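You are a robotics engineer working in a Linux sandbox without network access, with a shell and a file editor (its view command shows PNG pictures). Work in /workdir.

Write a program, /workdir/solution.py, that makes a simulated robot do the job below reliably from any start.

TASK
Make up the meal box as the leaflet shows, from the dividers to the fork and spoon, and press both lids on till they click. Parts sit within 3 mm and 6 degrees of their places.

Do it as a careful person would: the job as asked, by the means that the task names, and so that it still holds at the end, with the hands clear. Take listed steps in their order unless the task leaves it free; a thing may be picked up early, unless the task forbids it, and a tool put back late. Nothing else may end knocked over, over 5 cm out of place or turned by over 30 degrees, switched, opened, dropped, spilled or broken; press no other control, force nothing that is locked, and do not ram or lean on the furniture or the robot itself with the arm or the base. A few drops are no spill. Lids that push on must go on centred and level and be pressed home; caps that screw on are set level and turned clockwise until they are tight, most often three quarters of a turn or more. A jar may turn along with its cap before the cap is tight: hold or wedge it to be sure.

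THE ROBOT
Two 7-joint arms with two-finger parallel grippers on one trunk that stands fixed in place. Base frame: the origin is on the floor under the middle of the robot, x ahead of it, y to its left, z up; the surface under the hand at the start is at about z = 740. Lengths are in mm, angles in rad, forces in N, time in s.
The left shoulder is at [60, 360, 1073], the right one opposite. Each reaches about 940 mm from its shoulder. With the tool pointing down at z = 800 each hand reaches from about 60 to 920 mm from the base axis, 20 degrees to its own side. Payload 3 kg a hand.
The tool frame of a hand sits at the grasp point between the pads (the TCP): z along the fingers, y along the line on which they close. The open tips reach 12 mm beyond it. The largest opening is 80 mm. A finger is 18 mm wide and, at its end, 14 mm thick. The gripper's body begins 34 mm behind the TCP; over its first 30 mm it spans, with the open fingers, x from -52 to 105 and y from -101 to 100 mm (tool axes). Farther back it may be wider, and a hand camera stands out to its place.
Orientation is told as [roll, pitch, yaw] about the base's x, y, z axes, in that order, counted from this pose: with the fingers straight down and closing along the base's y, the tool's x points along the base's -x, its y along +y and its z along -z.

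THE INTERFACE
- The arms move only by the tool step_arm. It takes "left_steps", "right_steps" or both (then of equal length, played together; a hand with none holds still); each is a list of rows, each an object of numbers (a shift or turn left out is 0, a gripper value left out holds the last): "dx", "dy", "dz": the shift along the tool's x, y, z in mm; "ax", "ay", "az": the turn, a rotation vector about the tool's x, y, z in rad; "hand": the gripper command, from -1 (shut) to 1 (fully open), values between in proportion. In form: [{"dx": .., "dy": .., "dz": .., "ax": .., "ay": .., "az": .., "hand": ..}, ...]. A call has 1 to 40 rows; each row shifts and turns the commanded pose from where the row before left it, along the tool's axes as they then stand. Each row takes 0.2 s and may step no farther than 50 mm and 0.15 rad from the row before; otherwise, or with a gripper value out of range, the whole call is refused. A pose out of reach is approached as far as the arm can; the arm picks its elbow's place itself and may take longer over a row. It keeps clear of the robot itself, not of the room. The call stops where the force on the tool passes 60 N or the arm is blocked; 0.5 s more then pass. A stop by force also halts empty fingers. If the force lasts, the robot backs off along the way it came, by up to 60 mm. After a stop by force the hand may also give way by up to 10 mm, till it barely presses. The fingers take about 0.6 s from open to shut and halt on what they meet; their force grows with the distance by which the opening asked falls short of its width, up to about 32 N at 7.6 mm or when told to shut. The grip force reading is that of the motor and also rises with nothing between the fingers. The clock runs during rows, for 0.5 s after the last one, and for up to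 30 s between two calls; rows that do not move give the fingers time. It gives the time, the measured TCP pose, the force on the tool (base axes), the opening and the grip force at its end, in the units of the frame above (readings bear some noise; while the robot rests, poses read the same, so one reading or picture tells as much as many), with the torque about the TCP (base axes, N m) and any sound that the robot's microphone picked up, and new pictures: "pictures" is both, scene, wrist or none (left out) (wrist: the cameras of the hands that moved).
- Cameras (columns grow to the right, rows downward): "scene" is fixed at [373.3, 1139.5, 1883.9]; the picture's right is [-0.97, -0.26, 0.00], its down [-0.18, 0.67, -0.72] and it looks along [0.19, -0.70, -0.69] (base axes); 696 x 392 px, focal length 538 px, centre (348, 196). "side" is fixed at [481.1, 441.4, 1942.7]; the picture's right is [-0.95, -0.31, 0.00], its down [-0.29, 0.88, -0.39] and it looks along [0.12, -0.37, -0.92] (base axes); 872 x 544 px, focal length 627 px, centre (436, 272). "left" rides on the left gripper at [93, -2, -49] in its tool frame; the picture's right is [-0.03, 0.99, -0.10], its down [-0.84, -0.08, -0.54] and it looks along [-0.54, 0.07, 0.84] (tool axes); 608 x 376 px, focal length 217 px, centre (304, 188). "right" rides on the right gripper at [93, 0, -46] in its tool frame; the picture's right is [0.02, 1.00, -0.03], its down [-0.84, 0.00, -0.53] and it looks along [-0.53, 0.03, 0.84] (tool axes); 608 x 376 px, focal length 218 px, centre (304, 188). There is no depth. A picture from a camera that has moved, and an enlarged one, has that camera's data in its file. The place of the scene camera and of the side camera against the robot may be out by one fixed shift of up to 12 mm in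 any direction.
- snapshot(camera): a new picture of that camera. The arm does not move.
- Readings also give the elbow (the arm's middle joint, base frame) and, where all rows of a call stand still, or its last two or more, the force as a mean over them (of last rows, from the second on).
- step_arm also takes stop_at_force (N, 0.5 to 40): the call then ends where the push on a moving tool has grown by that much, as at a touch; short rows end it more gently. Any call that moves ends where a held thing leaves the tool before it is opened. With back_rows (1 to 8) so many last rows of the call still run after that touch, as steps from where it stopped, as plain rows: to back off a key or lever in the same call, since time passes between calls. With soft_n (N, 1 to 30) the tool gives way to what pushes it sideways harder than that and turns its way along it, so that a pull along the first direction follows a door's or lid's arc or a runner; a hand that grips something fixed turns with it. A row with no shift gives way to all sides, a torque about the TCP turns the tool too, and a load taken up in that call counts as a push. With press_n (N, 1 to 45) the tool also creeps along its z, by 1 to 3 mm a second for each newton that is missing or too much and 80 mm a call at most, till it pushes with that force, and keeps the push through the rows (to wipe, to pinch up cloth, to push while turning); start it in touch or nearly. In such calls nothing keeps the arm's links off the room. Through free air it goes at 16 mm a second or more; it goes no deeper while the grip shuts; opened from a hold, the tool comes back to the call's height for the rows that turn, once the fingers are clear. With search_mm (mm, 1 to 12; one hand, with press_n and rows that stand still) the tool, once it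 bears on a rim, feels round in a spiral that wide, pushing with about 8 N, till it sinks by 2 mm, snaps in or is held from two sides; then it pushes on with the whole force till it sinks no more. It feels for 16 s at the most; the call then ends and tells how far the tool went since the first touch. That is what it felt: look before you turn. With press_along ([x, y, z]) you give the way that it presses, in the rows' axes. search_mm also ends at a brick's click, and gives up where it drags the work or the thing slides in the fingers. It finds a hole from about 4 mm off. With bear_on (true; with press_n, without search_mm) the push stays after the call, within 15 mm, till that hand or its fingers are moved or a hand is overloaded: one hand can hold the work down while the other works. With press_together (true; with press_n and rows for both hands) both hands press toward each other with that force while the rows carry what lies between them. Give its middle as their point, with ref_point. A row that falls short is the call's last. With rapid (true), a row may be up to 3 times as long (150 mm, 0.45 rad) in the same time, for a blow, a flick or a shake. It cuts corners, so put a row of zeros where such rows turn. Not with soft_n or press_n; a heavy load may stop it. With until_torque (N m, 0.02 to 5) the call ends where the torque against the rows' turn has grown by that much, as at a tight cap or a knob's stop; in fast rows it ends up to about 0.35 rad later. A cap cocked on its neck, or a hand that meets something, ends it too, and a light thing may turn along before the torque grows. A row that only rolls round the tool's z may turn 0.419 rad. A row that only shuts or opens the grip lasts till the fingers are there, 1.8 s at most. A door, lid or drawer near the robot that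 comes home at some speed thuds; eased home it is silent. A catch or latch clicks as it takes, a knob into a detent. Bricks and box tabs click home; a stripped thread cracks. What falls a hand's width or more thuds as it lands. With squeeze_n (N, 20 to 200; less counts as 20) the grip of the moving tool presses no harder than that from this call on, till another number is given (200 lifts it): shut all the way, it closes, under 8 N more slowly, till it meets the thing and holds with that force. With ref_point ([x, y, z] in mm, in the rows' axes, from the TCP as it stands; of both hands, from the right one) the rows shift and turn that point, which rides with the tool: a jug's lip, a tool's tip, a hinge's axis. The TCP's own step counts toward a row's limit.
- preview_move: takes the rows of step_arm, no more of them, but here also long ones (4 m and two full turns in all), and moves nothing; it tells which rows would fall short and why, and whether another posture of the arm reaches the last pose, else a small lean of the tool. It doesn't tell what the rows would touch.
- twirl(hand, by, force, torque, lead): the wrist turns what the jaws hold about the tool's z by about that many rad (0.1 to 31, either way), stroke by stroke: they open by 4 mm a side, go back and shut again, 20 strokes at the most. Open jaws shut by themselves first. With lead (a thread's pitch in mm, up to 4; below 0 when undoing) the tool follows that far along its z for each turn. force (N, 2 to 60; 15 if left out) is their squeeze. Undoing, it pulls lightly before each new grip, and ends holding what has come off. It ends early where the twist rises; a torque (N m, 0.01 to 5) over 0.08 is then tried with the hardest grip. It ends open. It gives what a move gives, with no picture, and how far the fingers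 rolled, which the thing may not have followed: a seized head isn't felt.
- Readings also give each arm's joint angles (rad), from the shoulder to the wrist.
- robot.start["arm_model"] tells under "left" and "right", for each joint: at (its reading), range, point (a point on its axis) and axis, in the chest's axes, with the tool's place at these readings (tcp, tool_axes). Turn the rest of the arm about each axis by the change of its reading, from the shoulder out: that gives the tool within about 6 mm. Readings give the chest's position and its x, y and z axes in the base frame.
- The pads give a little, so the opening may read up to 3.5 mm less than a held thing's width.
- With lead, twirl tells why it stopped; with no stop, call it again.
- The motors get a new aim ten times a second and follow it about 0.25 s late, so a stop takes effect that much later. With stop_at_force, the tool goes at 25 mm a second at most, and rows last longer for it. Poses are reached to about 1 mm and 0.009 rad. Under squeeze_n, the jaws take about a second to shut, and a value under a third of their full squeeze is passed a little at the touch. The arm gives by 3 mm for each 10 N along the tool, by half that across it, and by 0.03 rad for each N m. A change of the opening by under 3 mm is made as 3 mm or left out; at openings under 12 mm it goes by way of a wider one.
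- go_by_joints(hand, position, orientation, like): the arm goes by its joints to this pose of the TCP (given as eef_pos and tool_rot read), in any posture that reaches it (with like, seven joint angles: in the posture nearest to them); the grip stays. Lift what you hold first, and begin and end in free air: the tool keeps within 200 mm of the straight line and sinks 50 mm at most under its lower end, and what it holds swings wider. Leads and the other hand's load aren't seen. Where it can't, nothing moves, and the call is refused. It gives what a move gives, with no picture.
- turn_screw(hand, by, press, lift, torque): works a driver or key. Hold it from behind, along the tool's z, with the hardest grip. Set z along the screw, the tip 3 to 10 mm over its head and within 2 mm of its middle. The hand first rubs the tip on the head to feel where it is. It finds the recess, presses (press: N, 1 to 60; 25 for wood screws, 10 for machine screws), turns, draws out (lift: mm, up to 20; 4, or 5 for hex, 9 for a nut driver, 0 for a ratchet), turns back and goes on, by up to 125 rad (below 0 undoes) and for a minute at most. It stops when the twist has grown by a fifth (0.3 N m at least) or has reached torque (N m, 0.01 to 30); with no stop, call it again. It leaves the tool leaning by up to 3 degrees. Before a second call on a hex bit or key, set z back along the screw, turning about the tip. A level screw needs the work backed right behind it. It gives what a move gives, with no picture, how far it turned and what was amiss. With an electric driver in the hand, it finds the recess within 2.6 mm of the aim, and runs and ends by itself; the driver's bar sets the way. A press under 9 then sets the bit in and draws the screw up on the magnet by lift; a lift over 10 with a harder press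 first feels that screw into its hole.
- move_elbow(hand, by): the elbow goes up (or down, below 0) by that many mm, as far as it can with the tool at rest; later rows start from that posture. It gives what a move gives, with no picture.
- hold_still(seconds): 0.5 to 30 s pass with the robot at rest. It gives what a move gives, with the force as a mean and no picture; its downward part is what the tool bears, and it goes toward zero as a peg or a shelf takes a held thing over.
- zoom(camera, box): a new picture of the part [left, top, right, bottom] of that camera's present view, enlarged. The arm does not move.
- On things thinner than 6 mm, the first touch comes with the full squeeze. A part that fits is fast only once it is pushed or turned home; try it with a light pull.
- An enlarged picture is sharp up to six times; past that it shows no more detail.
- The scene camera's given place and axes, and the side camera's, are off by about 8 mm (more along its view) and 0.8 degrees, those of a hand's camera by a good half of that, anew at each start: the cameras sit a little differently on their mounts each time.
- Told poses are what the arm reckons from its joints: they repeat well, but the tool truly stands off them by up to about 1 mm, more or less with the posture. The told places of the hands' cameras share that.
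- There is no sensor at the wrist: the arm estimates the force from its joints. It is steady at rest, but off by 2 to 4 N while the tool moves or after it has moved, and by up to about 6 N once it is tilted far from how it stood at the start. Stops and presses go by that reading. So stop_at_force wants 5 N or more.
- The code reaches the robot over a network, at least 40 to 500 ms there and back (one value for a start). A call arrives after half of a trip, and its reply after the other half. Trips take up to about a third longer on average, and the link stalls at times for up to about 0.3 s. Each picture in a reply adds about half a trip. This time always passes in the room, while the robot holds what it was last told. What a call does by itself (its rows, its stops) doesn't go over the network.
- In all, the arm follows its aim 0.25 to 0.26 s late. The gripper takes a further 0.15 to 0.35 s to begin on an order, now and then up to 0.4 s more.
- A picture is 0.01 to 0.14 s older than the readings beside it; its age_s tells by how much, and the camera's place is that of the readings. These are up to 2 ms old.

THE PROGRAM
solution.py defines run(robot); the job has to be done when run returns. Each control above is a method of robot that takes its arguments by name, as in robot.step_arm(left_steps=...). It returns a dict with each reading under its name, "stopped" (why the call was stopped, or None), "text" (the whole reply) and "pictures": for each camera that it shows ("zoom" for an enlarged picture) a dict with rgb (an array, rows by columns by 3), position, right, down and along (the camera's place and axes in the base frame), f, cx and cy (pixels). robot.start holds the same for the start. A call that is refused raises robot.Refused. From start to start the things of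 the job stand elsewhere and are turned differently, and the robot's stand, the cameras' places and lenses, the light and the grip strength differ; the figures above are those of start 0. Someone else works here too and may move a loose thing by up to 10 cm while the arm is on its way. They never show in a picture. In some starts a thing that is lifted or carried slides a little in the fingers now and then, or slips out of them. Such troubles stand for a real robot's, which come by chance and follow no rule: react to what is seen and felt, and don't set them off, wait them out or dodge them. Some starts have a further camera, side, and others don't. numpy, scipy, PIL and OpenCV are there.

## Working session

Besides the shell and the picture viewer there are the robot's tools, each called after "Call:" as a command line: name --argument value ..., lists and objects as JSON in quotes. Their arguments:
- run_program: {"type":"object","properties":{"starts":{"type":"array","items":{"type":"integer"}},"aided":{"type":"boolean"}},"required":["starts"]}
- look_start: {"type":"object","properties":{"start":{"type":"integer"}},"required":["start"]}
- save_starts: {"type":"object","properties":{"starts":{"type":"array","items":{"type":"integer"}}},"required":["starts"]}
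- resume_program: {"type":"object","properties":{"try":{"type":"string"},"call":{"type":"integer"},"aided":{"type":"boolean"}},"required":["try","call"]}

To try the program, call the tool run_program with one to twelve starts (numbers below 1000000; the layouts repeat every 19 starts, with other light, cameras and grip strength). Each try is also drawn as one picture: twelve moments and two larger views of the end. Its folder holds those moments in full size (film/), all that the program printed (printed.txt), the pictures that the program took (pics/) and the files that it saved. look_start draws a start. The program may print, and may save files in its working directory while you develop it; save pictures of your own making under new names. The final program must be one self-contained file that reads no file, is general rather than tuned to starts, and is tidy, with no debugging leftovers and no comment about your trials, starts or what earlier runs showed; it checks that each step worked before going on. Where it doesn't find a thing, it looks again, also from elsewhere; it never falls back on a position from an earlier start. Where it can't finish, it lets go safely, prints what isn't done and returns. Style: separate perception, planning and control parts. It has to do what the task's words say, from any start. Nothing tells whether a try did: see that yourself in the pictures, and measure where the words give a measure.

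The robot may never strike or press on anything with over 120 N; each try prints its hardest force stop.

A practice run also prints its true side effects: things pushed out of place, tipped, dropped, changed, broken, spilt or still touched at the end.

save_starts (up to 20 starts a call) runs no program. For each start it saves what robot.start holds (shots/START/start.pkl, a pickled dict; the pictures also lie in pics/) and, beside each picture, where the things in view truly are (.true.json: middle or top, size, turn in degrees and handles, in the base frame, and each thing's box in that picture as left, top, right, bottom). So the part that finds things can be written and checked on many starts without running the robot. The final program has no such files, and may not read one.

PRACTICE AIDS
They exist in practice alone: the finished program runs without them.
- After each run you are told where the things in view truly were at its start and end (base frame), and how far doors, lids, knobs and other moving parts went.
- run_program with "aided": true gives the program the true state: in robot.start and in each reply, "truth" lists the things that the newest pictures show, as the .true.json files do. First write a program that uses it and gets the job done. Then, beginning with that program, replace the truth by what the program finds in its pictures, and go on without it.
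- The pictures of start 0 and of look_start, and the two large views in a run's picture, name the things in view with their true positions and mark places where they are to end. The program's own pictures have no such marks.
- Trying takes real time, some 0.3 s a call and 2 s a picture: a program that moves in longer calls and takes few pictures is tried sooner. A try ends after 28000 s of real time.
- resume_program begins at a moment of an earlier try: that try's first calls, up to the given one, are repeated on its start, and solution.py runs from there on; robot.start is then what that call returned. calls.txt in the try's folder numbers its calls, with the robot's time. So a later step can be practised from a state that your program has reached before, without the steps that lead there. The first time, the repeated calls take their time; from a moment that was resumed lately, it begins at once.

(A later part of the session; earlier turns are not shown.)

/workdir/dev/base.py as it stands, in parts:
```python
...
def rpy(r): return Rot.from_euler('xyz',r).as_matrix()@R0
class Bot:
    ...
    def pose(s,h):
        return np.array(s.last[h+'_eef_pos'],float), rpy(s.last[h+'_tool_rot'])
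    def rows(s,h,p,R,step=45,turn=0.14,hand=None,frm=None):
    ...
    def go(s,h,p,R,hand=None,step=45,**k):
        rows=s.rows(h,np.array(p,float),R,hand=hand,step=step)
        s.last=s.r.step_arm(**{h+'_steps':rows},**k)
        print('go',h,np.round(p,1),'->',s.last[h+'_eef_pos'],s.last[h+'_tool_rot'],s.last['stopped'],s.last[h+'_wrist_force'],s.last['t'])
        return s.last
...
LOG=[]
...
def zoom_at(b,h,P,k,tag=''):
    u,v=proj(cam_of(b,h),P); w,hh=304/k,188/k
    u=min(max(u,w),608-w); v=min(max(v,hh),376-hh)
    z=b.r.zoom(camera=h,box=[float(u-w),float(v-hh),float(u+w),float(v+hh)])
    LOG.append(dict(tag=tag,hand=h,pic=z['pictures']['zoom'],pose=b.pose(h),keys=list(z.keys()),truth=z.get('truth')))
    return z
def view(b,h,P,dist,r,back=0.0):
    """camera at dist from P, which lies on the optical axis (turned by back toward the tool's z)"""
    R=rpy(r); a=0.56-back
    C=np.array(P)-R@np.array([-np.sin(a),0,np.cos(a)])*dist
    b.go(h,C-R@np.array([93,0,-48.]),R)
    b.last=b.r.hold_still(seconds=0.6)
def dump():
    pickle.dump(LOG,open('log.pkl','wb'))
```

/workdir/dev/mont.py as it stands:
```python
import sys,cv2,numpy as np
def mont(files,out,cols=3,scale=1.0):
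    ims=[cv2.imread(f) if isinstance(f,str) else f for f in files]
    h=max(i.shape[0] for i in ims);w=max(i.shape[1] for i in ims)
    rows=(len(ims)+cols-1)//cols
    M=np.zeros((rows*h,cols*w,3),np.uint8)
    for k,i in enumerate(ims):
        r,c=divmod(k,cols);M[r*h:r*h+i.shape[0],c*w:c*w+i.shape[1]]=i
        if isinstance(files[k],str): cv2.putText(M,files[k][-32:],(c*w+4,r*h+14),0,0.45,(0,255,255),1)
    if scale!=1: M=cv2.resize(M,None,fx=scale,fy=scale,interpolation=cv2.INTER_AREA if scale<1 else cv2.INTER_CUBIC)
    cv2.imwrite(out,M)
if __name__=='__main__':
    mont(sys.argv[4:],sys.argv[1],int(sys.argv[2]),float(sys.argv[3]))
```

View /workdir/view/a.png

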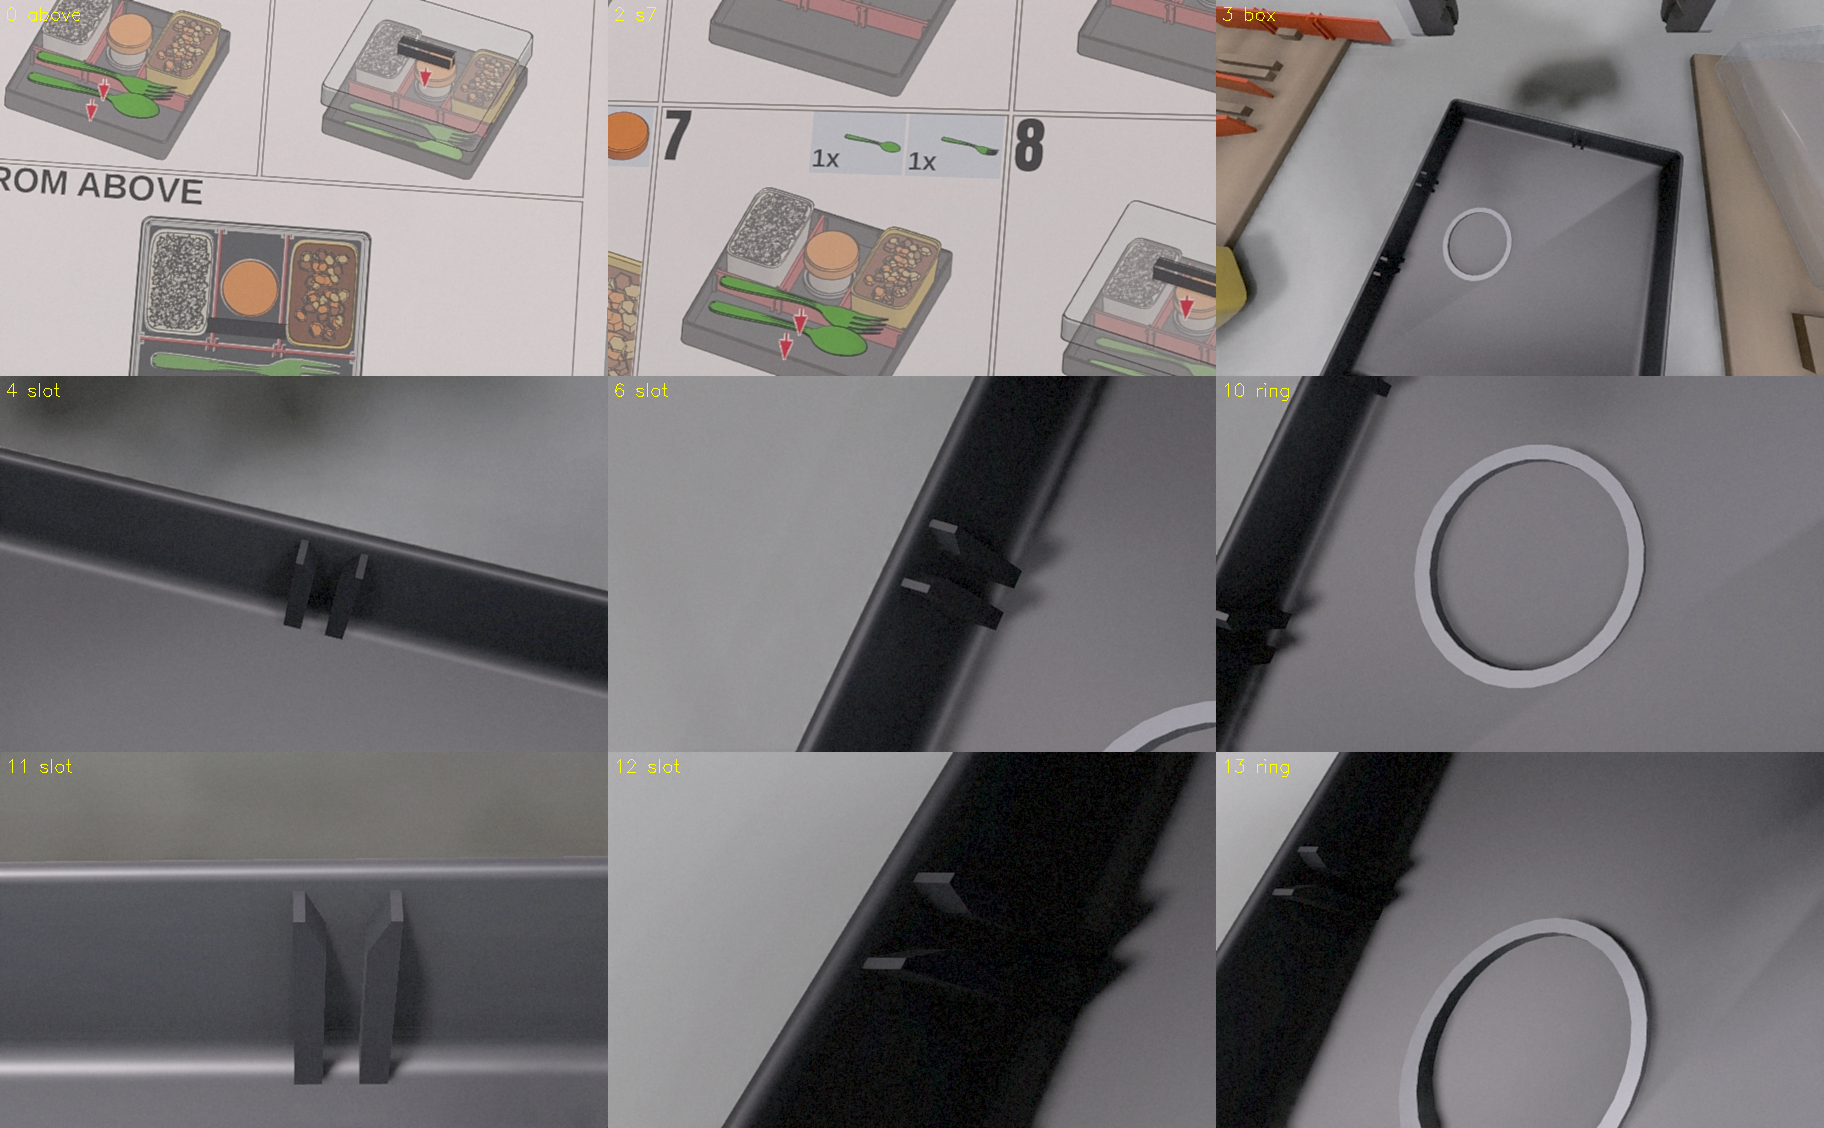

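View /workdir/view/b.png

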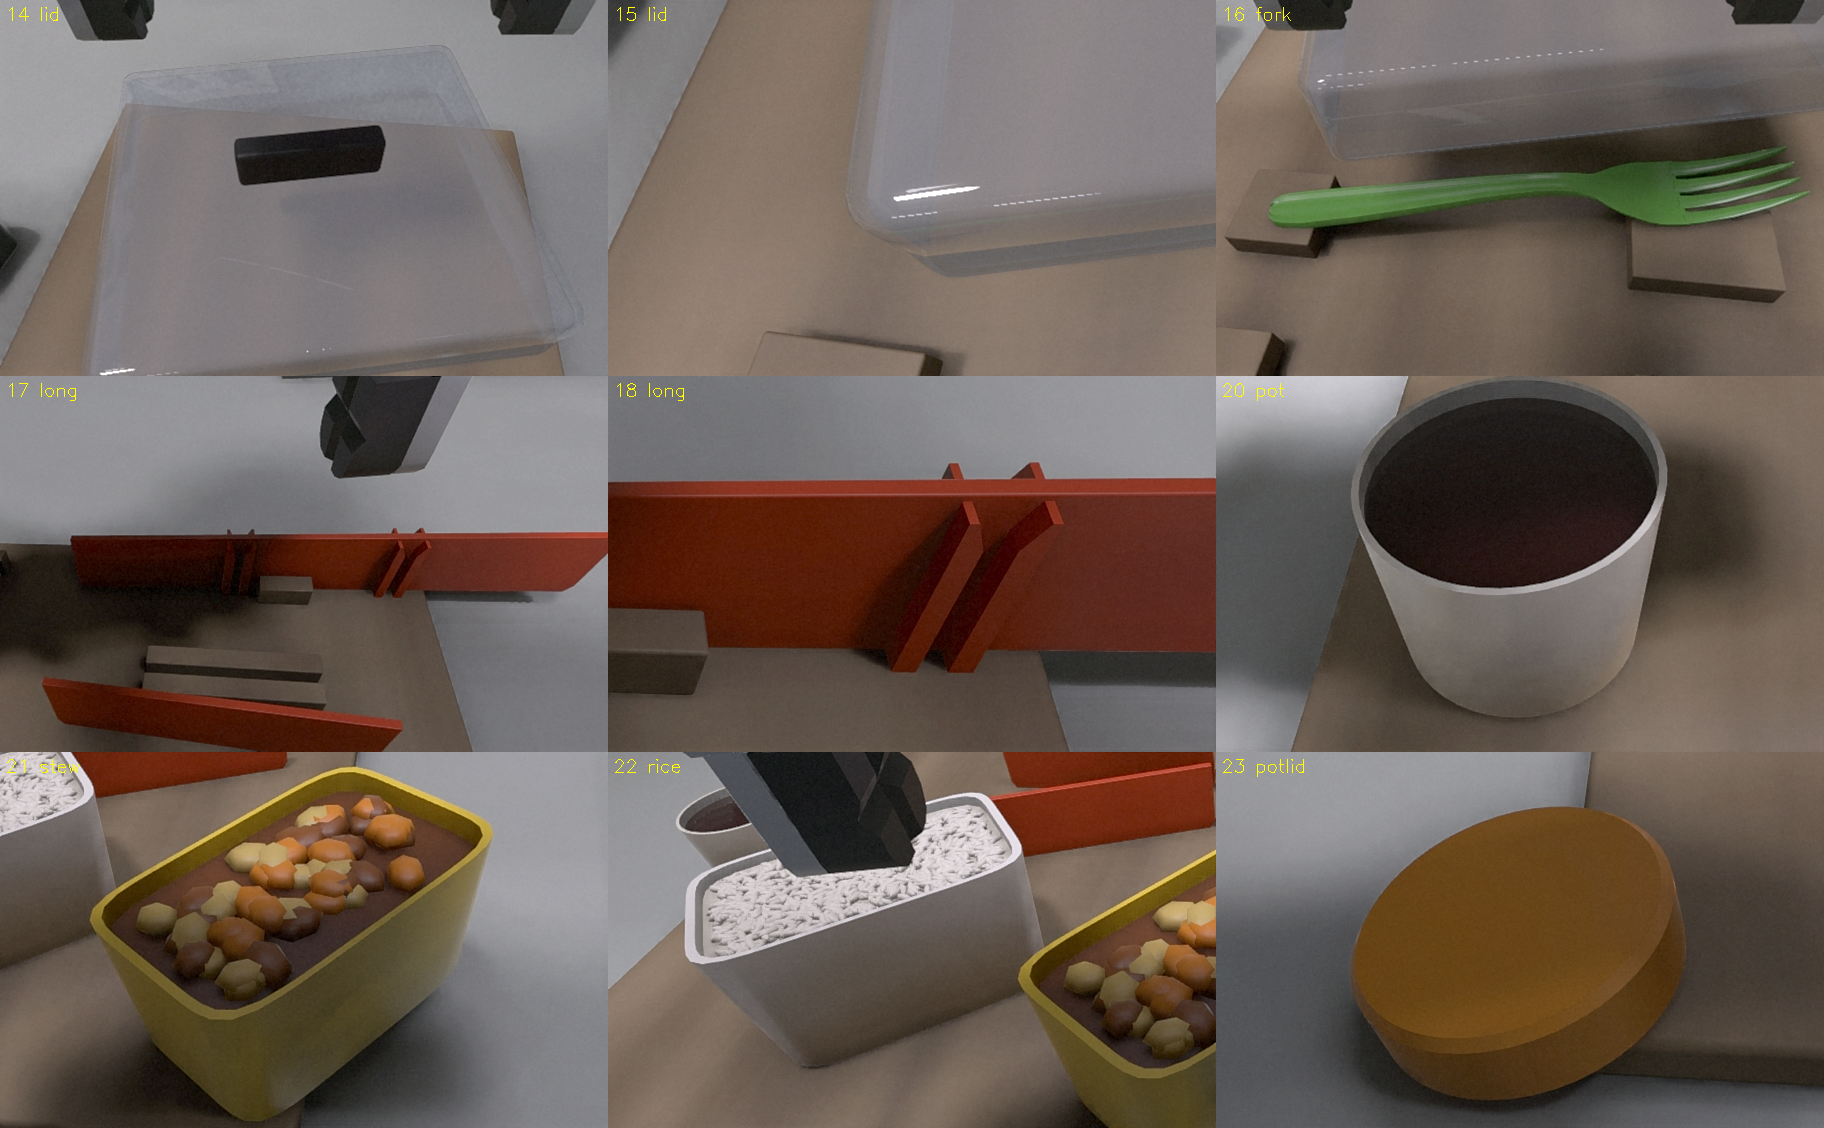

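```bash
cd /workdir; cat dev/base.py > solution.py; cat >> solution.py <<'E'
def run(robot):
    import os,time,platform
    print(os.cpu_count(),platform.node(),os.getcwd(),[a for a in dir(robot) if not a.startswith('_')])
    b=Bot(robot)
    r=b.go('right',[880,-170,980],rpy([0,-0.55,-0.15]))
    b.last=robot.hold_still(seconds=0.6)
    zoom_at(b,'right',[1092,-176,785],6,'above')
    zoom_at(b,'right',[1092,-176,785],8,'above')
    b.go('right',[600,-300,1000],rpy([0,0,0]))
    def st(rows,**k):
        b.last=r=robot.step_arm(right_steps=rows,**k); print(rows[0],len(rows),r['right_eef_pos'],r['right_tool_rot'],r['right_wrist_force'],r['right_finger_gap'],r['right_grip_force'],r['stopped'],r['t'])
    for i in range(3): st([{'dx':0}])
    for i in range(5): st([{'dx':0.3}])
    for i in range(3): st([{'dy':-1.0}])
    for i in range(3): st([{'az':0.004}])
    st([{'dx':40}]*2);st([{'dx':-40}]*2+[{}]*3);st([{'dx':40}]*2+[{}]*3);st([{'dx':-40}]*2+[{}]*3)
    p=robot.preview_move(right_steps=[{'dx':-100},{'dx':-300},{'az':3.0}]); print(p)
    p=robot.preview_move(right_steps=[{'dx':-100}]); print(p)
    # hand portraits
    b.go('left',[560,170,1000],rpy([0,0,0]),hand=0.0)
    for yawl,tag in((0,'yface'),(-np.pi/2,'xface')):
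        b.go('left',[560,170,1000],rpy([0,0,yawl]))
        view(b,'right',[560,170,1020],330,[0,-1.0,np.pi/2])
        for k,z in((2,1060),(6,1010)):
            zoom_at(b,'right',[560,170,z],k,tag); LOG[-1]['other']=b.pose('left')
    b.go('left',[560,170,1000],rpy([0,0,-np.pi/2]),hand=-1)
    view(b,'right',[560,170,1000],230,[0,-1.0,np.pi/2])
    zoom_at(b,'right',[560,170,1010],6,'shut'); LOG[-1]['other']=b.pose('left')
    b.go('left',[560,170,1000],rpy([0,0,-np.pi/2]),hand=-0.5);b.last=robot.hold_still(seconds=1)
    zoom_at(b,'right',[560,170,1010],6,'20'); LOG[-1]['other']=b.pose('left');print(b.last['left_finger_gap'])
    b.go('left',[560,170,1000],rpy([0,0,-np.pi/4]),hand=1);b.last=robot.hold_still(seconds=1)
    zoom_at(b,'right',[560,170,1010],6,'obl'); LOG[-1]['other']=b.pose('left');print(b.last['left_finger_gap'])
    b.go('left',[500,500,1000],rpy([0,0,0]),hand=1)
    # box wall
    c,s=np.cos(np.radians(-15)),np.sin(np.radians(-15))
    B=lambda x,y,z:[695+c*x-s*y,-69+s*x+c*y,z]
    R=rpy([0,0,np.radians(-15)])
    b.go('right',B(0,-89,950),R,hand=-0.3)
    b.go('right',B(0,-89,800),R)
    b.go('right',B(0,-89,762),R,stop_at_force=6)
    st([{'hand':-1}],squeeze_n=20)
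    zoom_at(b,'right',B(0,-89,762),2,'wall')
    st([{'dz':-3}]*4)
    zoom_at(b,'right',B(0,-89,762),1,'wall'); print([t for t in LOG[-1]['truth'] if t['name']=='meal box'])
    st([{'dx':-10,'az':0.05}]*8)
    zoom_at(b,'right',B(0,-89,762),1,'wall'); print([t for t in LOG[-1]['truth'] if t['name']=='meal box'])
    st([{'dz':3}]*4)
    st([{'hand':-0.5}])
    st([{'dz':-30}]*4)
    print(b.last['text'])
    dump()
E
```

```text
(no output)
```

Call:
run_program --starts '[0]' --aided true

```text
start 0: the program ran to its end; ended at 76 s after 59 calls; force stops 0; side effects: none; picture: runs/004_start0/film.png
truly, at the start (base frame, mm): meal box middle [695.0, -69.0, 755.0], turned -15.0 degrees; long divider middle [903.0, 163.0, 761.0], turned -97.0 degrees; short divider middle [837.0, 213.0, 761.0], turned 77.0 degrees; short divider middle [786.0, 215.0, 761.0], turned 98.0 degrees; rice tub middle [700.0, 270.0, 771.0], turned -153.0 degrees; stew tub middle [655.0, 162.0, 771.0], turned 42.0 degrees; sauce pot middle [774.0, 347.0, 766.0], turned 79.0 degrees; takeaway fork middle [652.0, -331.0, 764.0], turned -87.0 degrees; takeaway spoon middle [526.0, -354.0, 745.0], turned -104.0 degrees; sauce pot lid middle [661.0, 408.0, 752.0], turned -113.0 degrees; meal box lid middle [782.0, -345.0, 778.0], turned 98.0 degrees; meal lid board middle [709.0, -332.0, 749.0], turned -96.0 degrees
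truly, at the end (base frame, mm): meal box middle [801.0, -120.0, 760.0], turned -38.0 degrees; long divider middle [903.0, 163.0, 761.0], turned -97.0 degrees; short divider middle [837.0, 213.0, 761.0], turned 77.0 degrees; short divider middle [786.0, 215.0, 761.0], turned 98.0 degrees; rice tub middle [700.0, 270.0, 771.0], turned -153.0 degrees; stew tub middle [655.0, 162.0, 771.0], turned 42.0 degrees; sauce pot middle [774.0, 347.0, 766.0], turned 79.0 degrees; takeaway fork middle [652.0, -331.0, 764.0], turned -87.0 degrees; takeaway spoon middle [526.0, -354.0, 745.0], turned -104.0 degrees; sauce pot lid middle [661.0, 408.0, 752.0], turned -113.0 degrees; meal box lid middle [784.0, -356.0, 778.0], turned 95.0 degrees; meal lid board middle [709.0, -332.0, 749.0], turned -96.0 degrees; meal box leaflet middle [1166.0, -93.0, 872.0], turned -99.0 degrees
1.5, -0.4] 41.1
go left [ 560  170 1000] -> [560.3, 170.4, 999.9] [0.003, 0.004, -1.571] None [2.0, 2.1, -1.2] 44.2
go right [ 560.    30.7 1054.8] -> [560.1, 30.1, 1054.0] [-0.002, -1.007, 1.571] None [-1.7, -1.4, -1.6] 45.5
go left [ 560  170 1000] -> [560.4, 170.0, 1000.1] [-0.003, -0.007, -1.571] None [0.8, 1.3, 0.4] 48.4
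20.0
go left [ 560  170 1000] -> [559.7, 169.6, 999.3] [0.002, -0.002, -0.782] None [0.4, 1.1, -0.4] 52.2
80.0
go left [ 500  500 1000] -> [498.9, 499.7, 1000.8] [-0.003, 0.002, 0.004] None [2.0, 0.4, -1.2] 56.4
go right [ 672. -155.  950.] -> [671.5, -154.5, 951.1] [-0.007, 0.0, -0.262] None [-0.7, -0.9, 0.7] 60.0
go right [ 672. -155.  800.] -> [672.3, -155.0, 799.7] [0.002, 0.002, -0.258] None [-0.9, -1.7, 2.1] 61.5
go right [ 672. -155.  762.] -> [671.9, -155.0, 761.3] [0.002, 0.002, -0.258] None [-1.1, -0.1, 0.3] 63.7
{'hand': -1} 1 [672.0, -154.9, 761.5] [0.0, 0.002, -0.258] [-0.8, -0.4, 0.1] 2.9 19.3 None 66.4
{'dz': -3} 4 [671.7, -154.8, 774.1] [-0.003, 0.002, -0.258] [0.1, -2.3, -2.8] 2.9 19.0 None 68.1
[{'name': 'meal box', 'centre': [695.0, -70.0, 766.0], 'size': [196.0, 180.0, 30.0], 'yaw': -15.0, 'tilt': 0, 'foot_top_z': [751.0, 782.0]}]
{'dx': -10, 'az': 0.05} 8 [743.4, -188.5, 772.7] [-0.002, 0.0, -0.656] [0.3, -0.7, -0.6] 2.9 18.5 None 70.7
[{'name': 'meal box', 'centre': [798.0, -119.0, 766.0], 'size': [196.0, 180.0, 30.0], 'yaw': -38.0, 'tilt': 0, 'foot_top_z': [750.0, 782.0]}]
{'dz': 3} 4 [745.2, -188.0, 769.7] [0.005, -0.014, -0.665] [-1.3, -0.8, 12.2] 2.9 19.2 None 72.4
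{'hand': -0.5} 1 [745.0, -188.3, 769.7] [0.0, -0.016, -0.665] [0.7, 0.1, 1.0] 20.0 0.1 None 74.5
{'dz': -30} 4 [743.3, -188.6, 881.9] [0.003, 0.0, -0.665] [0.1, 0.2, 0.8] 20.0 0.1 None 76.1
t: 76.1
left_eef_pos: [498.8, 499.8, 1001.7]
left_tool_rot: [-0.002, 0.002, 0.002]
left_wrist_force: [1.1, 1.5, -1.0]
left_ft_torque: [-0.13, 0.31, 0.14]
left_finger_gap: 80.0
left_grip_force: 0.0
left_joint angles: [-0.527, -0.169, 0.216, 2.45, 0.047, 0.859, -0.342]
left_elbow: [92.2, 358.0, 1398.1]
right_eef_pos: [743.3, -188.6, 881.9]
right_tool_rot: [0.003, 0.0, -0.665]
right_wrist_force: [0.1, 0.2, 0.8]
right_ft_torque: [0.11, 0.05, -0.01]
right_finger_gap: 20.0
right_grip_force: 0.1
right_joint angles: [0.469, 0.712, -0.276, 1.55, 0.23, 0.909, 0.782]
right_elbow: [308.1, -259.1, 1261.0]
right joints allow a turn about the tool's z of: [1.571, -4.887]
chest position: [-0.1, 0.0, 1072.8]
chest axes: [[1.0, 0.0, 0.0001], [0.0, 1.0, 0.0], [-0.0001, 0.0, 1.0]]
```

```bash
cd /workdir; hostname; head -52 runs/004_start0/printed.txt | cut -c1-700; cat > dev/showlog.py <<'E'
import sys,pickle;sys.path.insert(0,'/workdir/dev')
from mont import *
L=pickle.load(open(sys.argv[1]+'/log.pkl','rb'))
def im(i,g=0.7):
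    a=L[i]['pic']['rgb'][::-1,::-1,::-1]
    a=(255*(a/255.)**g).astype(np.uint8).copy(); cv2.putText(a,f"{i} {L[i]['tag']}",(5,20),0,0.6,(0,255,255),1); return a
idx=[int(a) for a in sys.argv[2:]] or range(len(L))
mont([im(i) for i in idx],'/workdir/view/a.png',3)
E
python3 dev/showlog.py runs/004_start0 0 2 3 4 5 6 7 8 9
```

```text
2 vm /workdir/runs/004_start0 ['Refused', 'start']
go right [ 880 -170  980] -> [879.8, -168.5, 979.5] [-0.004, -0.546, -0.147] None [0.3, -0.7, -0.2] 2.6
go right [ 600 -300 1000] -> [600.4, -299.6, 999.4] [0.002, -0.002, 0.002] None [0.0, 0.2, -1.0] 7.2
{'dx': 0} 1 [600.0, -299.8, 999.4] [0.002, -0.002, 0.002] [-0.2, -0.1, -0.4] 80.0 0.0 None 8.8
{'dx': 0} 1 [600.1, -299.8, 999.5] [0.002, -0.002, 0.002] [-0.2, -0.2, -0.5] 80.0 0.2 None 9.6
{'dx': 0} 1 [600.1, -299.8, 999.5] [0.002, -0.002, 0.002] [-0.2, -0.2, -0.4] 80.0 0.0 None 10.5
{'dx': 0.3} 1 [600.1, -299.8, 999.5] [0.002, -0.002, 0.002] [-0.2, -0.2, -0.5] 80.0 0.1 None 11.4
{'dx': 0.3} 1 [600.1, -299.8, 999.5] [0.002, -0.002, 0.002] [-0.1, -0.2, -0.4] 80.0 0.0 None 12.2
{'dx': 0.3} 1 [599.1, -300.5, 999.4] [0.002, -0.002, 0.002] [0.0, -0.1, -0.2] 80.0 0.1 None 13.1
{'dx': 0.3} 1 [599.2, -300.4, 999.6] [0.002, -0.002, 0.002] [0.2, -0.1, -0.3] 80.0 0.0 None 14.0
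{'dx': 0.3} 1 [599.2, -300.4, 999.6] [0.002, -0.002, 0.002] [0.1, -0.1, -0.4] 80.0 0.0 None 14.8
{'dy': -1.0} 1 [598.1, -301.7, 999.6] [0.002, -0.002, 0.002] [-0.4, -0.3, 0.0] 80.0 0.1 None 15.7
{'dy': -1.0} 1 [598.6, -302.3, 999.8] [0.002, -0.002, 0.002] [0.3, 0.0, 0.2] 80.0 0.1 None 16.6
{'dy': -1.0} 1 [599.1, -303.4, 999.6] [0.002, -0.002, 0.002] [-0.1, 0.0, 0.5] 80.0 0.1 None 17.4
{'az': 0.004} 1 [599.1, -303.4, 999.5] [0.002, -0.002, -0.007] [-0.2, -0.1, 0.4] 80.0 0.0 None 18.3
{'az': 0.004} 1 [599.1, -303.4, 999.5] [0.002, -0.002, -0.007] [-0.2, -0.2, 0.4] 80.0 0.1 None 19.2
{'az': 0.004} 1 [599.1, -303.4, 999.5] [0.002, -0.002, -0.007] [-0.2, -0.2, 0.2] 80.0 0.1 None 20.0
{'dx': 40} 2 [518.8, -303.3, 999.4] [0.002, -0.005, -0.007] [0.0, -1.6, 0.1] 80.0 0.1 None 21.1
{'dx': -40} 5 [598.6, -303.1, 999.0] [0.004, 0.0, -0.016] [-0.2, 0.3, -0.6] 80.0 0.0 None 22.8
{'dx': 40} 5 [518.3, -302.8, 999.1] [0.004, -0.002, -0.016] [-0.4, -1.3, -0.7] 80.0 0.1 None 24.4
{'dx': -40} 5 [598.6, -303.6, 999.0] [0.004, 0.0, -0.016] [0.4, -0.9, -1.4] 80.0 0.0 None 26.1
{'stopped': None, 'text': 'right hand would fall short: row 2, 3 (row 2: the arm is stretched; short by 146.0 mm and 0.0 rad; no clear posture reaches the last pose from here)', 'right hand would fall short': 'row 2, 3 (row 2: the arm is stretched; short by 146.0 mm and 0.0 rad; no clear posture reaches the last pose from here)', 'truth': [{'name': 'meal box', 'centre': [695.0, -69.0, 755.0], 'size': [196.0, 180.0, 30.0], 'yaw': -15.0, 'tilt': 0, 'foot_top_z': [740.0, 770.0]}, {'name': 'long divider', 'centre': [903.0, 163.0, 761.0], 'size': [189.0, 11.0, 25.0], 'yaw': -97.0, 'tilt': 0, 'foot_top_z': [749.0, 774.0]}, {'name': 'short divider', 'centre': [837.0, 213.0, 761.0], 'size': [101.0, 
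{'stopped': None, 'text': 'every row is in reach', 'every row is in reach': '', 'truth': [{'name': 'meal box', 'centre': [695.0, -69.0, 755.0], 'size': [196.0, 180.0, 30.0], 'yaw': -15.0, 'tilt': 0, 'foot_top_z': [740.0, 770.0]}, {'name': 'long divider', 'centre': [903.0, 163.0, 761.0], 'size': [189.0, 11.0, 25.0], 'yaw': -97.0, 'tilt': 0, 'foot_top_z': [749.0, 774.0]}, {'name': 'short divider', 'centre': [837.0, 213.0, 761.0], 'size': [101.0, 3.0, 25.0], 'yaw': 77.0, 'tilt': 0, 'foot_top_z': [749.0, 774.0]}, {'name': 'short divider', 'centre': [786.0, 215.0, 761.0], 'size': [101.0, 3.0, 25.0], 'yaw': 98.0, 'tilt': 0, 'foot_top_z': [749.0, 774.0]}, {'name': 'rice tub', 'centre': [700.0, 270.
go left [ 560  170 1000] -> [561.9, 171.1, 1000.5] [-0.002, -0.002, 0.0] None [0.5, 1.3, -0.9] 30.5
go left [ 560  170 1000] -> [558.7, 168.6, 1000.1] [-0.002, -0.002, 0.0] None [1.3, 1.2, -0.5] 32.1
go right [ 560.   -69.3 1075.9] -> [558.9, -69.0, 1076.8] [0.002, -1.0, 1.574] None [-2.1, -1.0, -1.3] 35.4
go left [ 560  170 1000] -> [559.5, 170.0, 999.7] [-0.005, 0.002, -1.576] None [1.8, 1.9, -0.6] 40.2
go right [ 560.   -69.3 1075.9] -> [559.8, -68.6, 1076.1] [0.0, -0.998, 1.574] None [-2.0, -1.5, -0.4] 41.1
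go left [ 560  170 1000] -> [560.3, 170.4, 999.9] [0.003, 0.004, -1.571] None [2.0, 2.1, -1.2] 44.2
go right [ 560.    30.7 1054.8] -> [560.1, 30.1, 1054.0] [-0.002, -1.007, 1.571] None [-1.7, -1.4, -1.6] 45.5
go left [ 560  170 1000] -> [560.4, 170.0, 1000.1] [-0.003, -0.007, -1.571] None [0.8, 1.3, 0.4] 48.4
20.0
go left [ 560  170 1000] -> [559.7, 169.6, 999.3] [0.002, -0.002, -0.782] None [0.4, 1.1, -0.4] 52.2
80.0
go left [ 500  500 1000] -> [498.9, 499.7, 1000.8] [-0.003, 0.002, 0.004] None [2.0, 0.4, -1.2] 56.4
go right [ 672. -155.  950.] -> [671.5, -154.5, 951.1] [-0.007, 0.0, -0.262] None [-0.7, -0.9, 0.7] 60.0
go right [ 672. -155.  800.] -> [672.3, -155.0, 799.7] [0.002, 0.002, -0.258] None [-0.9, -1.7, 2.1] 61.5
go right [ 672. -155.  762.] -> [671.9, -155.0, 761.3] [0.002, 0.002, -0.258] None [-1.1, -0.1, 0.3] 63.7
{'hand': -1} 1 [672.0, -154.9, 761.5] [0.0, 0.002, -0.258] [-0.8, -0.4, 0.1] 2.9 19.3 None 66.4
{'dz': -3} 4 [671.7, -154.8, 774.1] [-0.003, 0.002, -0.258] [0.1, -2.3, -2.8] 2.9 19.0 None 68.1
[{'name': 'meal box', 'centre': [695.0, -70.0, 766.0], 'size': [196.0, 180.0, 30.0], 'yaw': -15.0, 'tilt': 0, 'foot_top_z': [751.0, 782.0]}]
{'dx': -10, 'az': 0.05} 8 [743.4, -188.5, 772.7] [-0.002, 0.0, -0.656] [0.3, -0.7, -0.6] 2.9 18.5 None 70.7
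[{'name': 'meal box', 'centre': [798.0, -119.0, 766.0], 'size': [196.0, 180.0, 30.0], 'yaw': -38.0, 'tilt': 0, 'foot_top_z': [750.0, 782.0]}]
{'dz': 3} 4 [745.2, -188.0, 769.7] [0.005, -0.014, -0.665] [-1.3, -0.8, 12.2] 2.9 19.2 None 72.4
{'hand': -0.5} 1 [745.0, -188.3, 769.7] [0.0, -0.016, -0.665] [0.7, 0.1, 1.0] 20.0 0.1 None 74.5
{'dz': -30} 4 [743.3, -188.6, 881.9] [0.003, 0.0, -0.665] [0.1, 0.2, 0.8] 20.0 0.1 None 76.1
t: 76.1
left_eef_pos: [498.8, 499.8, 1001.7]
left_tool_rot: [-0.002, 0.002, 0.002]
left_wrist_force: [1.1, 1.5, -1.0]
left_ft_torque: [-0.13, 0.31, 0.14]
left_finger_gap: 80.0bash: hostname: command not found
```

View /workdir/view/a.png

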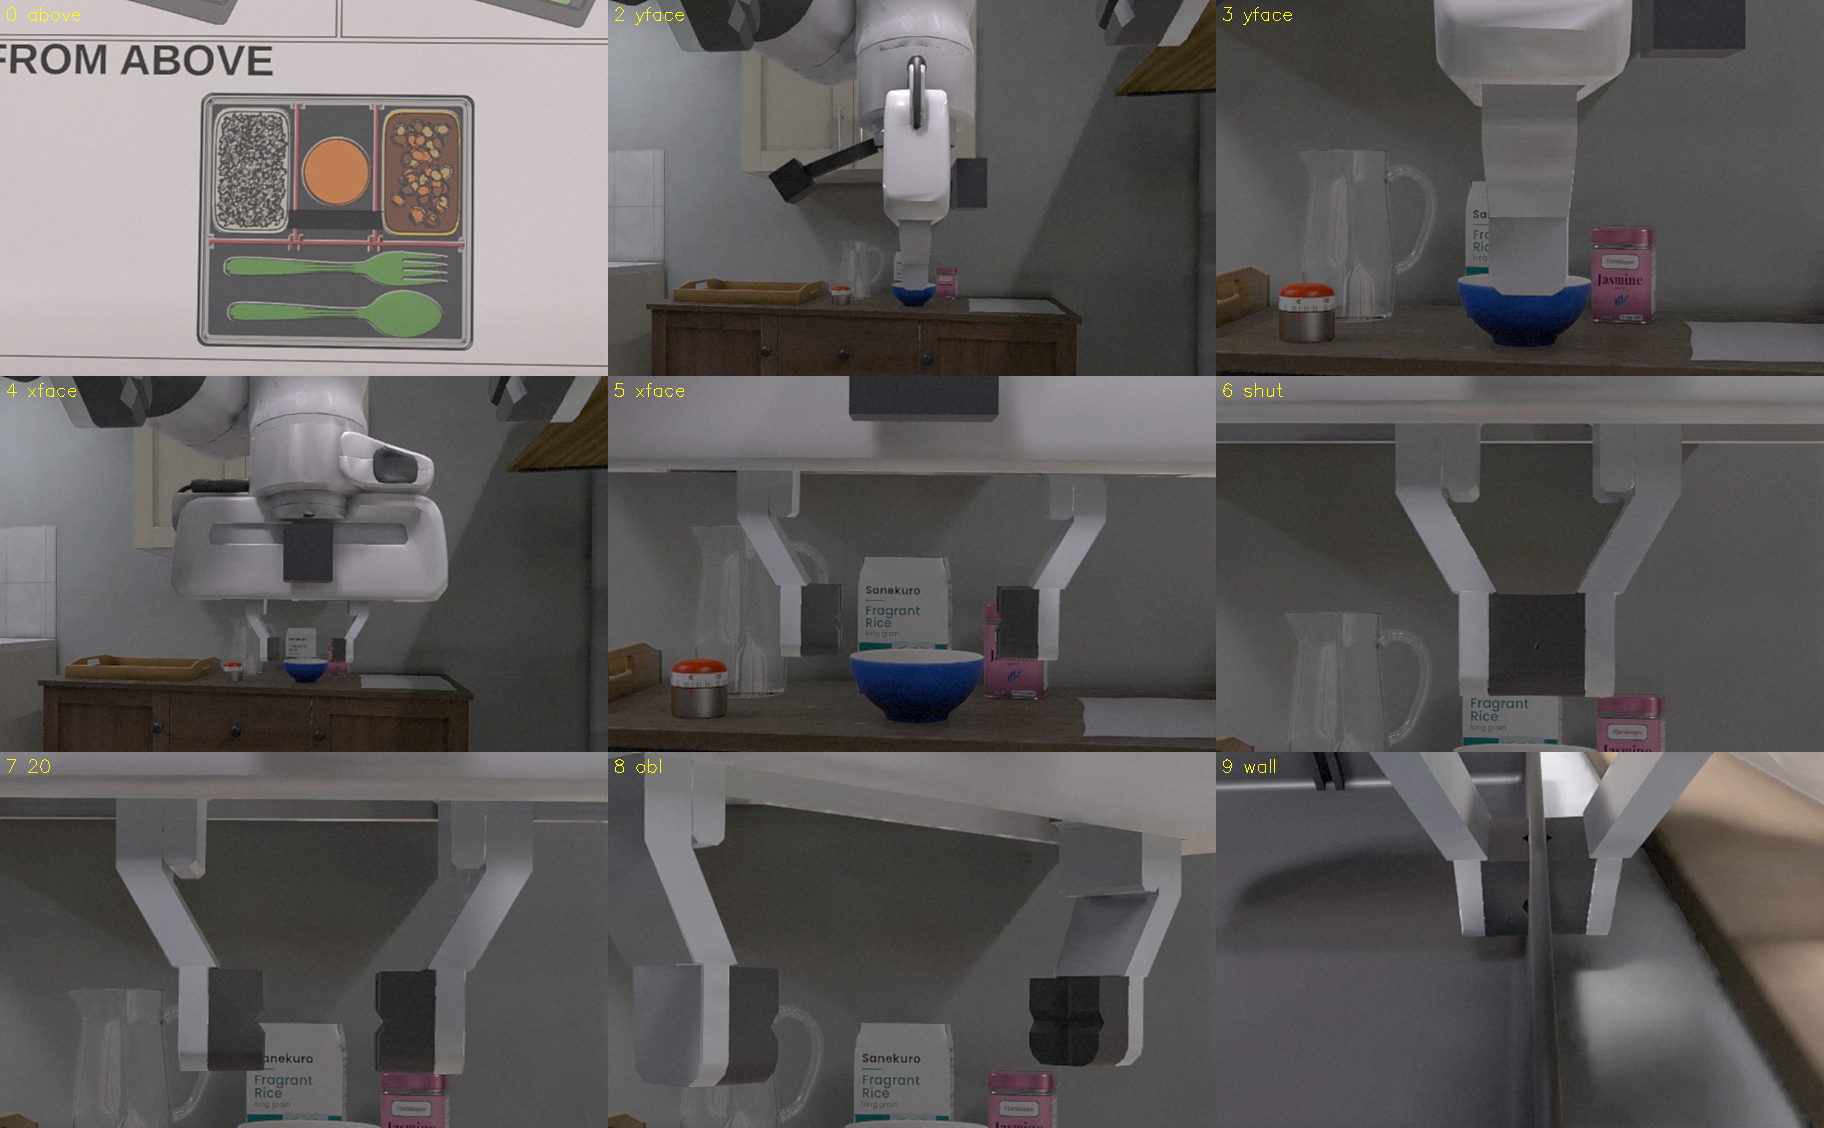

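```bash
cd /workdir; mkdir -p src
cat > src/00_geometry.py <<'E'
"""Makes up the meal box of the leaflet with a two-armed robot.

Parts of this file: geometry, shapes, perception, planning, control and the job itself.
Lengths are in mm, angles in rad, forces in N; poses are 4 x 4 matrices in the base frame.
"""
import itertools
from dataclasses import dataclass, field, replace

import cv2
import numpy as np
from scipy.spatial.transform import Rotation


# ======================================================================================
# Geometry
# ======================================================================================

X, Y, Z = np.eye(3)
TOOL_DOWN = np.diag([-1.0, 1.0, -1.0, 1.0])
norm = np.linalg.norm
inv = np.linalg.inv


def shift(x=0.0, y=0.0, z=0.0):
    pose = np.eye(4)
    pose[:3, 3] = x, y, z
    return pose


def turn(vector):
    pose = np.eye(4)
    pose[:3, :3] = cv2.Rodrigues(np.asarray(vector, float))[0]
    return pose


def rotvec(pose):
    return Rotation.from_matrix(pose[:3, :3]).as_rotvec()


def nudge(step):
    """The pose change for a shift (first three numbers) and a rotation vector (last three)."""
    return shift(*step[:3]) @ turn(step[3:6])


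def difference(a, b):
    """Shift and rotation vector from pose a to pose b, in a's axes."""
    change = inv(a) @ b
    return np.r_[change[:3, 3], rotvec(change)]


def apply(pose, points):
    return np.asarray(points, float) @ pose[:3, :3].T + pose[:3, 3]


def raised(pose, height):
    return shift(z=height) @ pose


def at_height(pose, z):
    return raised(pose, z - pose[2, 3])


def wrap(angle):
    return (angle + np.pi) % (2 * np.pi) - np.pi


def bearing(vector):
    return float(np.arctan2(vector[1], vector[0]))


def swing(a, b):
    """Rotation vector of the shortest turn that takes the unit vector a to b."""
    axis = np.cross(a, b)
    return axis / max(norm(axis), 1e-12) * np.arctan2(norm(axis), np.dot(a, b))


def tilt(pose):
    return float(np.arccos(np.clip(pose[2, 2], -1, 1)))


def grid(*axes):
    return np.stack(np.meshgrid(*axes, indexing="ij"), -1).reshape(-1, len(axes)).astype(float)
E
cat > dev/ctl0.py <<'E'

import pickle
class Arm:
    def __init__(s,name,start):
        s.name=name; s.side=1 if name=='left' else -1
        s.shoulder=np.array(start['chest position'])+start['arm_model'][name]['point'][0]
        s.read(start); s.aim=s.tcp.copy()
    def read(s,r):
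        s.tcp=shift(*r[s.name+'_eef_pos']); s.tcp[:3,:3]=Rotation.from_euler('xyz',r[s.name+'_tool_rot']).as_matrix(); s.tcp=s.tcp@TOOL_DOWN
        s.gap=r[s.name+'_finger_gap']; s.q=r[s.name+'_joint angles']
    def split(s,T):
        lean=swing(-Z,T[:3,2]); yaw=bearing((turn(-lean)@T@TOOL_DOWN)[:3,0])
        mid=bearing(T[:3,3]-s.shoulder)-s.side*0.785
        return lean,mid+wrap(yaw-mid)
    def margin(s,T):
        local=apply(inv(T),s.shoulder)+[0,0,207]
        reach=719.4-np.hypot(np.hypot(*local[:2])-88,local[2])
        return reach, wrap(bearing(local)+s.side*0.785)
    def line(s,a,b):
        (l0,y0),(l1,y1)=s.split(a),s.split(b)
        n=int(max(1,np.ceil(norm(b[:3,3]-a[:3,3])/45),np.ceil((np.hypot(norm(l1-l0),y1-y0))/0.13)))
        return [shift(*(a[:3,3]*(1-t)+b[:3,3]*t))@turn(l0*(1-t)+l1*t)@turn(Z*(y0*(1-t)+y1*t))@TOOL_DOWN for t in np.arange(1,n+1)/n]
def tool(p,yaw=0,pitch=0,roll=0):
    return shift(*p)@turn(Z*yaw)@turn(Y*pitch)@turn(X*roll)@TOOL_DOWN
LOG=[]
class Bot:
    def __init__(s,robot):
        s.r=robot; s.arms={n:Arm(n,robot.start) for n in('left','right')}
        s.mount={n:inv(a.tcp)@s.campose(robot.start['pictures'][n]) for n,a in s.arms.items()}
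        s.truth={}
    def campose(s,c):
        T=shift(*c['position']); T[:3,:3]=np.stack([c['right'],c['down'],c['along']],1); return T
    def go(s,goals,hand=None,still=2,tag=None,**k):
        paths={n:s.arms[n].line(s.arms[n].aim,T) for n,T in goals.items()}
        N=max(map(len,paths.values()))+still
        rows={}
        for n,p in paths.items():
            p=[s.arms[n].aim]+p+[p[-1]]*(N-len(p))
            rows[n]=[dict(zip(('dx','dy','dz','ax','ay','az'),map(float,difference(a,b))),**({} if hand is None else {'hand':hand})) for a,b in zip(p,p[1:])]
        for i in range(0,N,40):
            r=s.r.step_arm(**{n+'_steps':v[i:i+40] for n,v in rows.items()},**({'pictures':'wrist'} if tag and i+40>=N else {}),**k)
        for n,a in s.arms.items():
            a.read(r)
            if n in goals:
                e=difference(goals[n],a.tcp)
                bad=norm(e[:3])>3 or norm(e[3:])>0.025 or r['stopped']
                if bad: print('SHORT',n,np.round(goals[n][:3,3]),np.round(e,2),r['stopped'],a.margin(goals[n]),a.q)
                a.aim=a.tcp.copy() if bad else goals[n]
        if tag:
            for n in goals: s.log(tag,n,r['pictures'][n],r)
        s.last=r
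        return r
    def log(s,tag,n,pic,r):
        LOG.append(dict(tag=tag,hand=n,pic=pic,tcp=s.arms[n].tcp.copy(),gap=s.arms[n].gap,q=s.arms[n].q,tcps={k:(a.tcp.copy(),a.gap) for k,a in s.arms.items()},truth=r.get('truth')))
    def zoom(s,n,P,radius,tag):
        c=apply(inv(s.arms[n].tcp@s.mount[n]),P); f=217
        u,v=304+f*c[0]/c[2],188+f*c[1]/c[2]
        k=float(np.clip(188/(f*radius/c[2]),1,6)); w,h=304/k,188/k
        u=min(max(u,w),608-w); v=min(max(v,h),376-h)
        z=s.r.zoom(camera=n,box=[float(u-w),float(v-h),float(u+w),float(v+h)])
        s.log(tag,n,z['pictures']['zoom'],z)
    def viewpose(s,n,P,dist,az,minz):
        a=s.arms[n]; base=bearing(np.array(P)-a.shoulder)
        for k in (1,0.8,0.6,0.4,0.2):
          for el in (1.1,1.0,0.9,0.8,0.7,0.6):
            T=tool((0,0,0),base+az*k,el-1.0)
            d=dist
            while True:
                T[:3,3]=0; C=T@s.mount[n]
                T[:3,3]=np.array(P)-d*C[:3,2]-C[:3,3]
                if T[2,3]>=minz: break
                d+=10
            m=a.margin(T)
            if m[0]>12 and abs(m[1])<2.5: return T
def dump():
    pickle.dump(LOG,open('log.pkl','wb'))
E
cat src/00_geometry.py dev/ctl0.py > solution.py; cat >> solution.py <<'E'
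def run(robot):
    b=Bot(robot)
    for (x,y,z,yaw,pitch) in((600,500,1050,0,0.3),(720,380,1040,-0.9,0.15),(620,190,1050,0,0.3),(740,210,1030,-0.5,0.1)):
        b.go({'left':tool((x,y+30,z),yaw,pitch),'right':tool((x,-y+30,z),-yaw,pitch)},tag='survey')
    th={}
    for l in LOG:
        for t in l['truth']: th[(t['name'],t['centre'][0]//8 if t['name']=='short divider' else 0)]=t
    box=th[('meal box',0)]; z0=box['foot_top_z'][0]
    for n in b.arms:
        b.zoom(n,apply(b.arms[n].tcp,(0,0,0)),40,'f80')
    b.go({n:a.aim for n,a in b.arms.items()},hand=-0.5,still=5)
    for n in b.arms:
        b.zoom(n,apply(b.arms[n].tcp,(0,0,0)),22,'f20')
    park={n:tool((480,a.side*520,1020)) for n,a in b.arms.items()}
    b.go({'right':park['right'],'left':b.arms['left'].aim},hand=1)
    for n,names in(('left',['long divider','short divider','rice tub','stew tub','sauce pot','sauce pot lid']),('right',['meal box lid','takeaway fork','takeaway spoon'])):
        for az,d in((-1.0,260),(0,330),(0.9,260)):
            T=b.viewpose(n,box['centre'],d,az*b.arms[n].side,z0+110)
            if T is None: continue
            b.go({n:T}); b.zoom(n,box['centre'],135,'meal box')
        ts=[t for t in th.values() if t['name'] in names]
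        for az in (0.6,-0.6):
            for t in ts:
                r=max(t['size'])/2+8
                T=b.viewpose(n,t['centre'],max(170,2.2*r),az*b.arms[n].side,z0+110)
                if T is None: print('no view',t['name']); continue
                b.go({n:T}); b.zoom(n,t['centre'],r*1.1,t['name'])
            ts=ts[::-1]
        b.go({n:at_height(b.arms[n].aim,950)},still=0)
        b.go({n:park[n]},still=0)
    dump()
E
```

```text
(no output)
```

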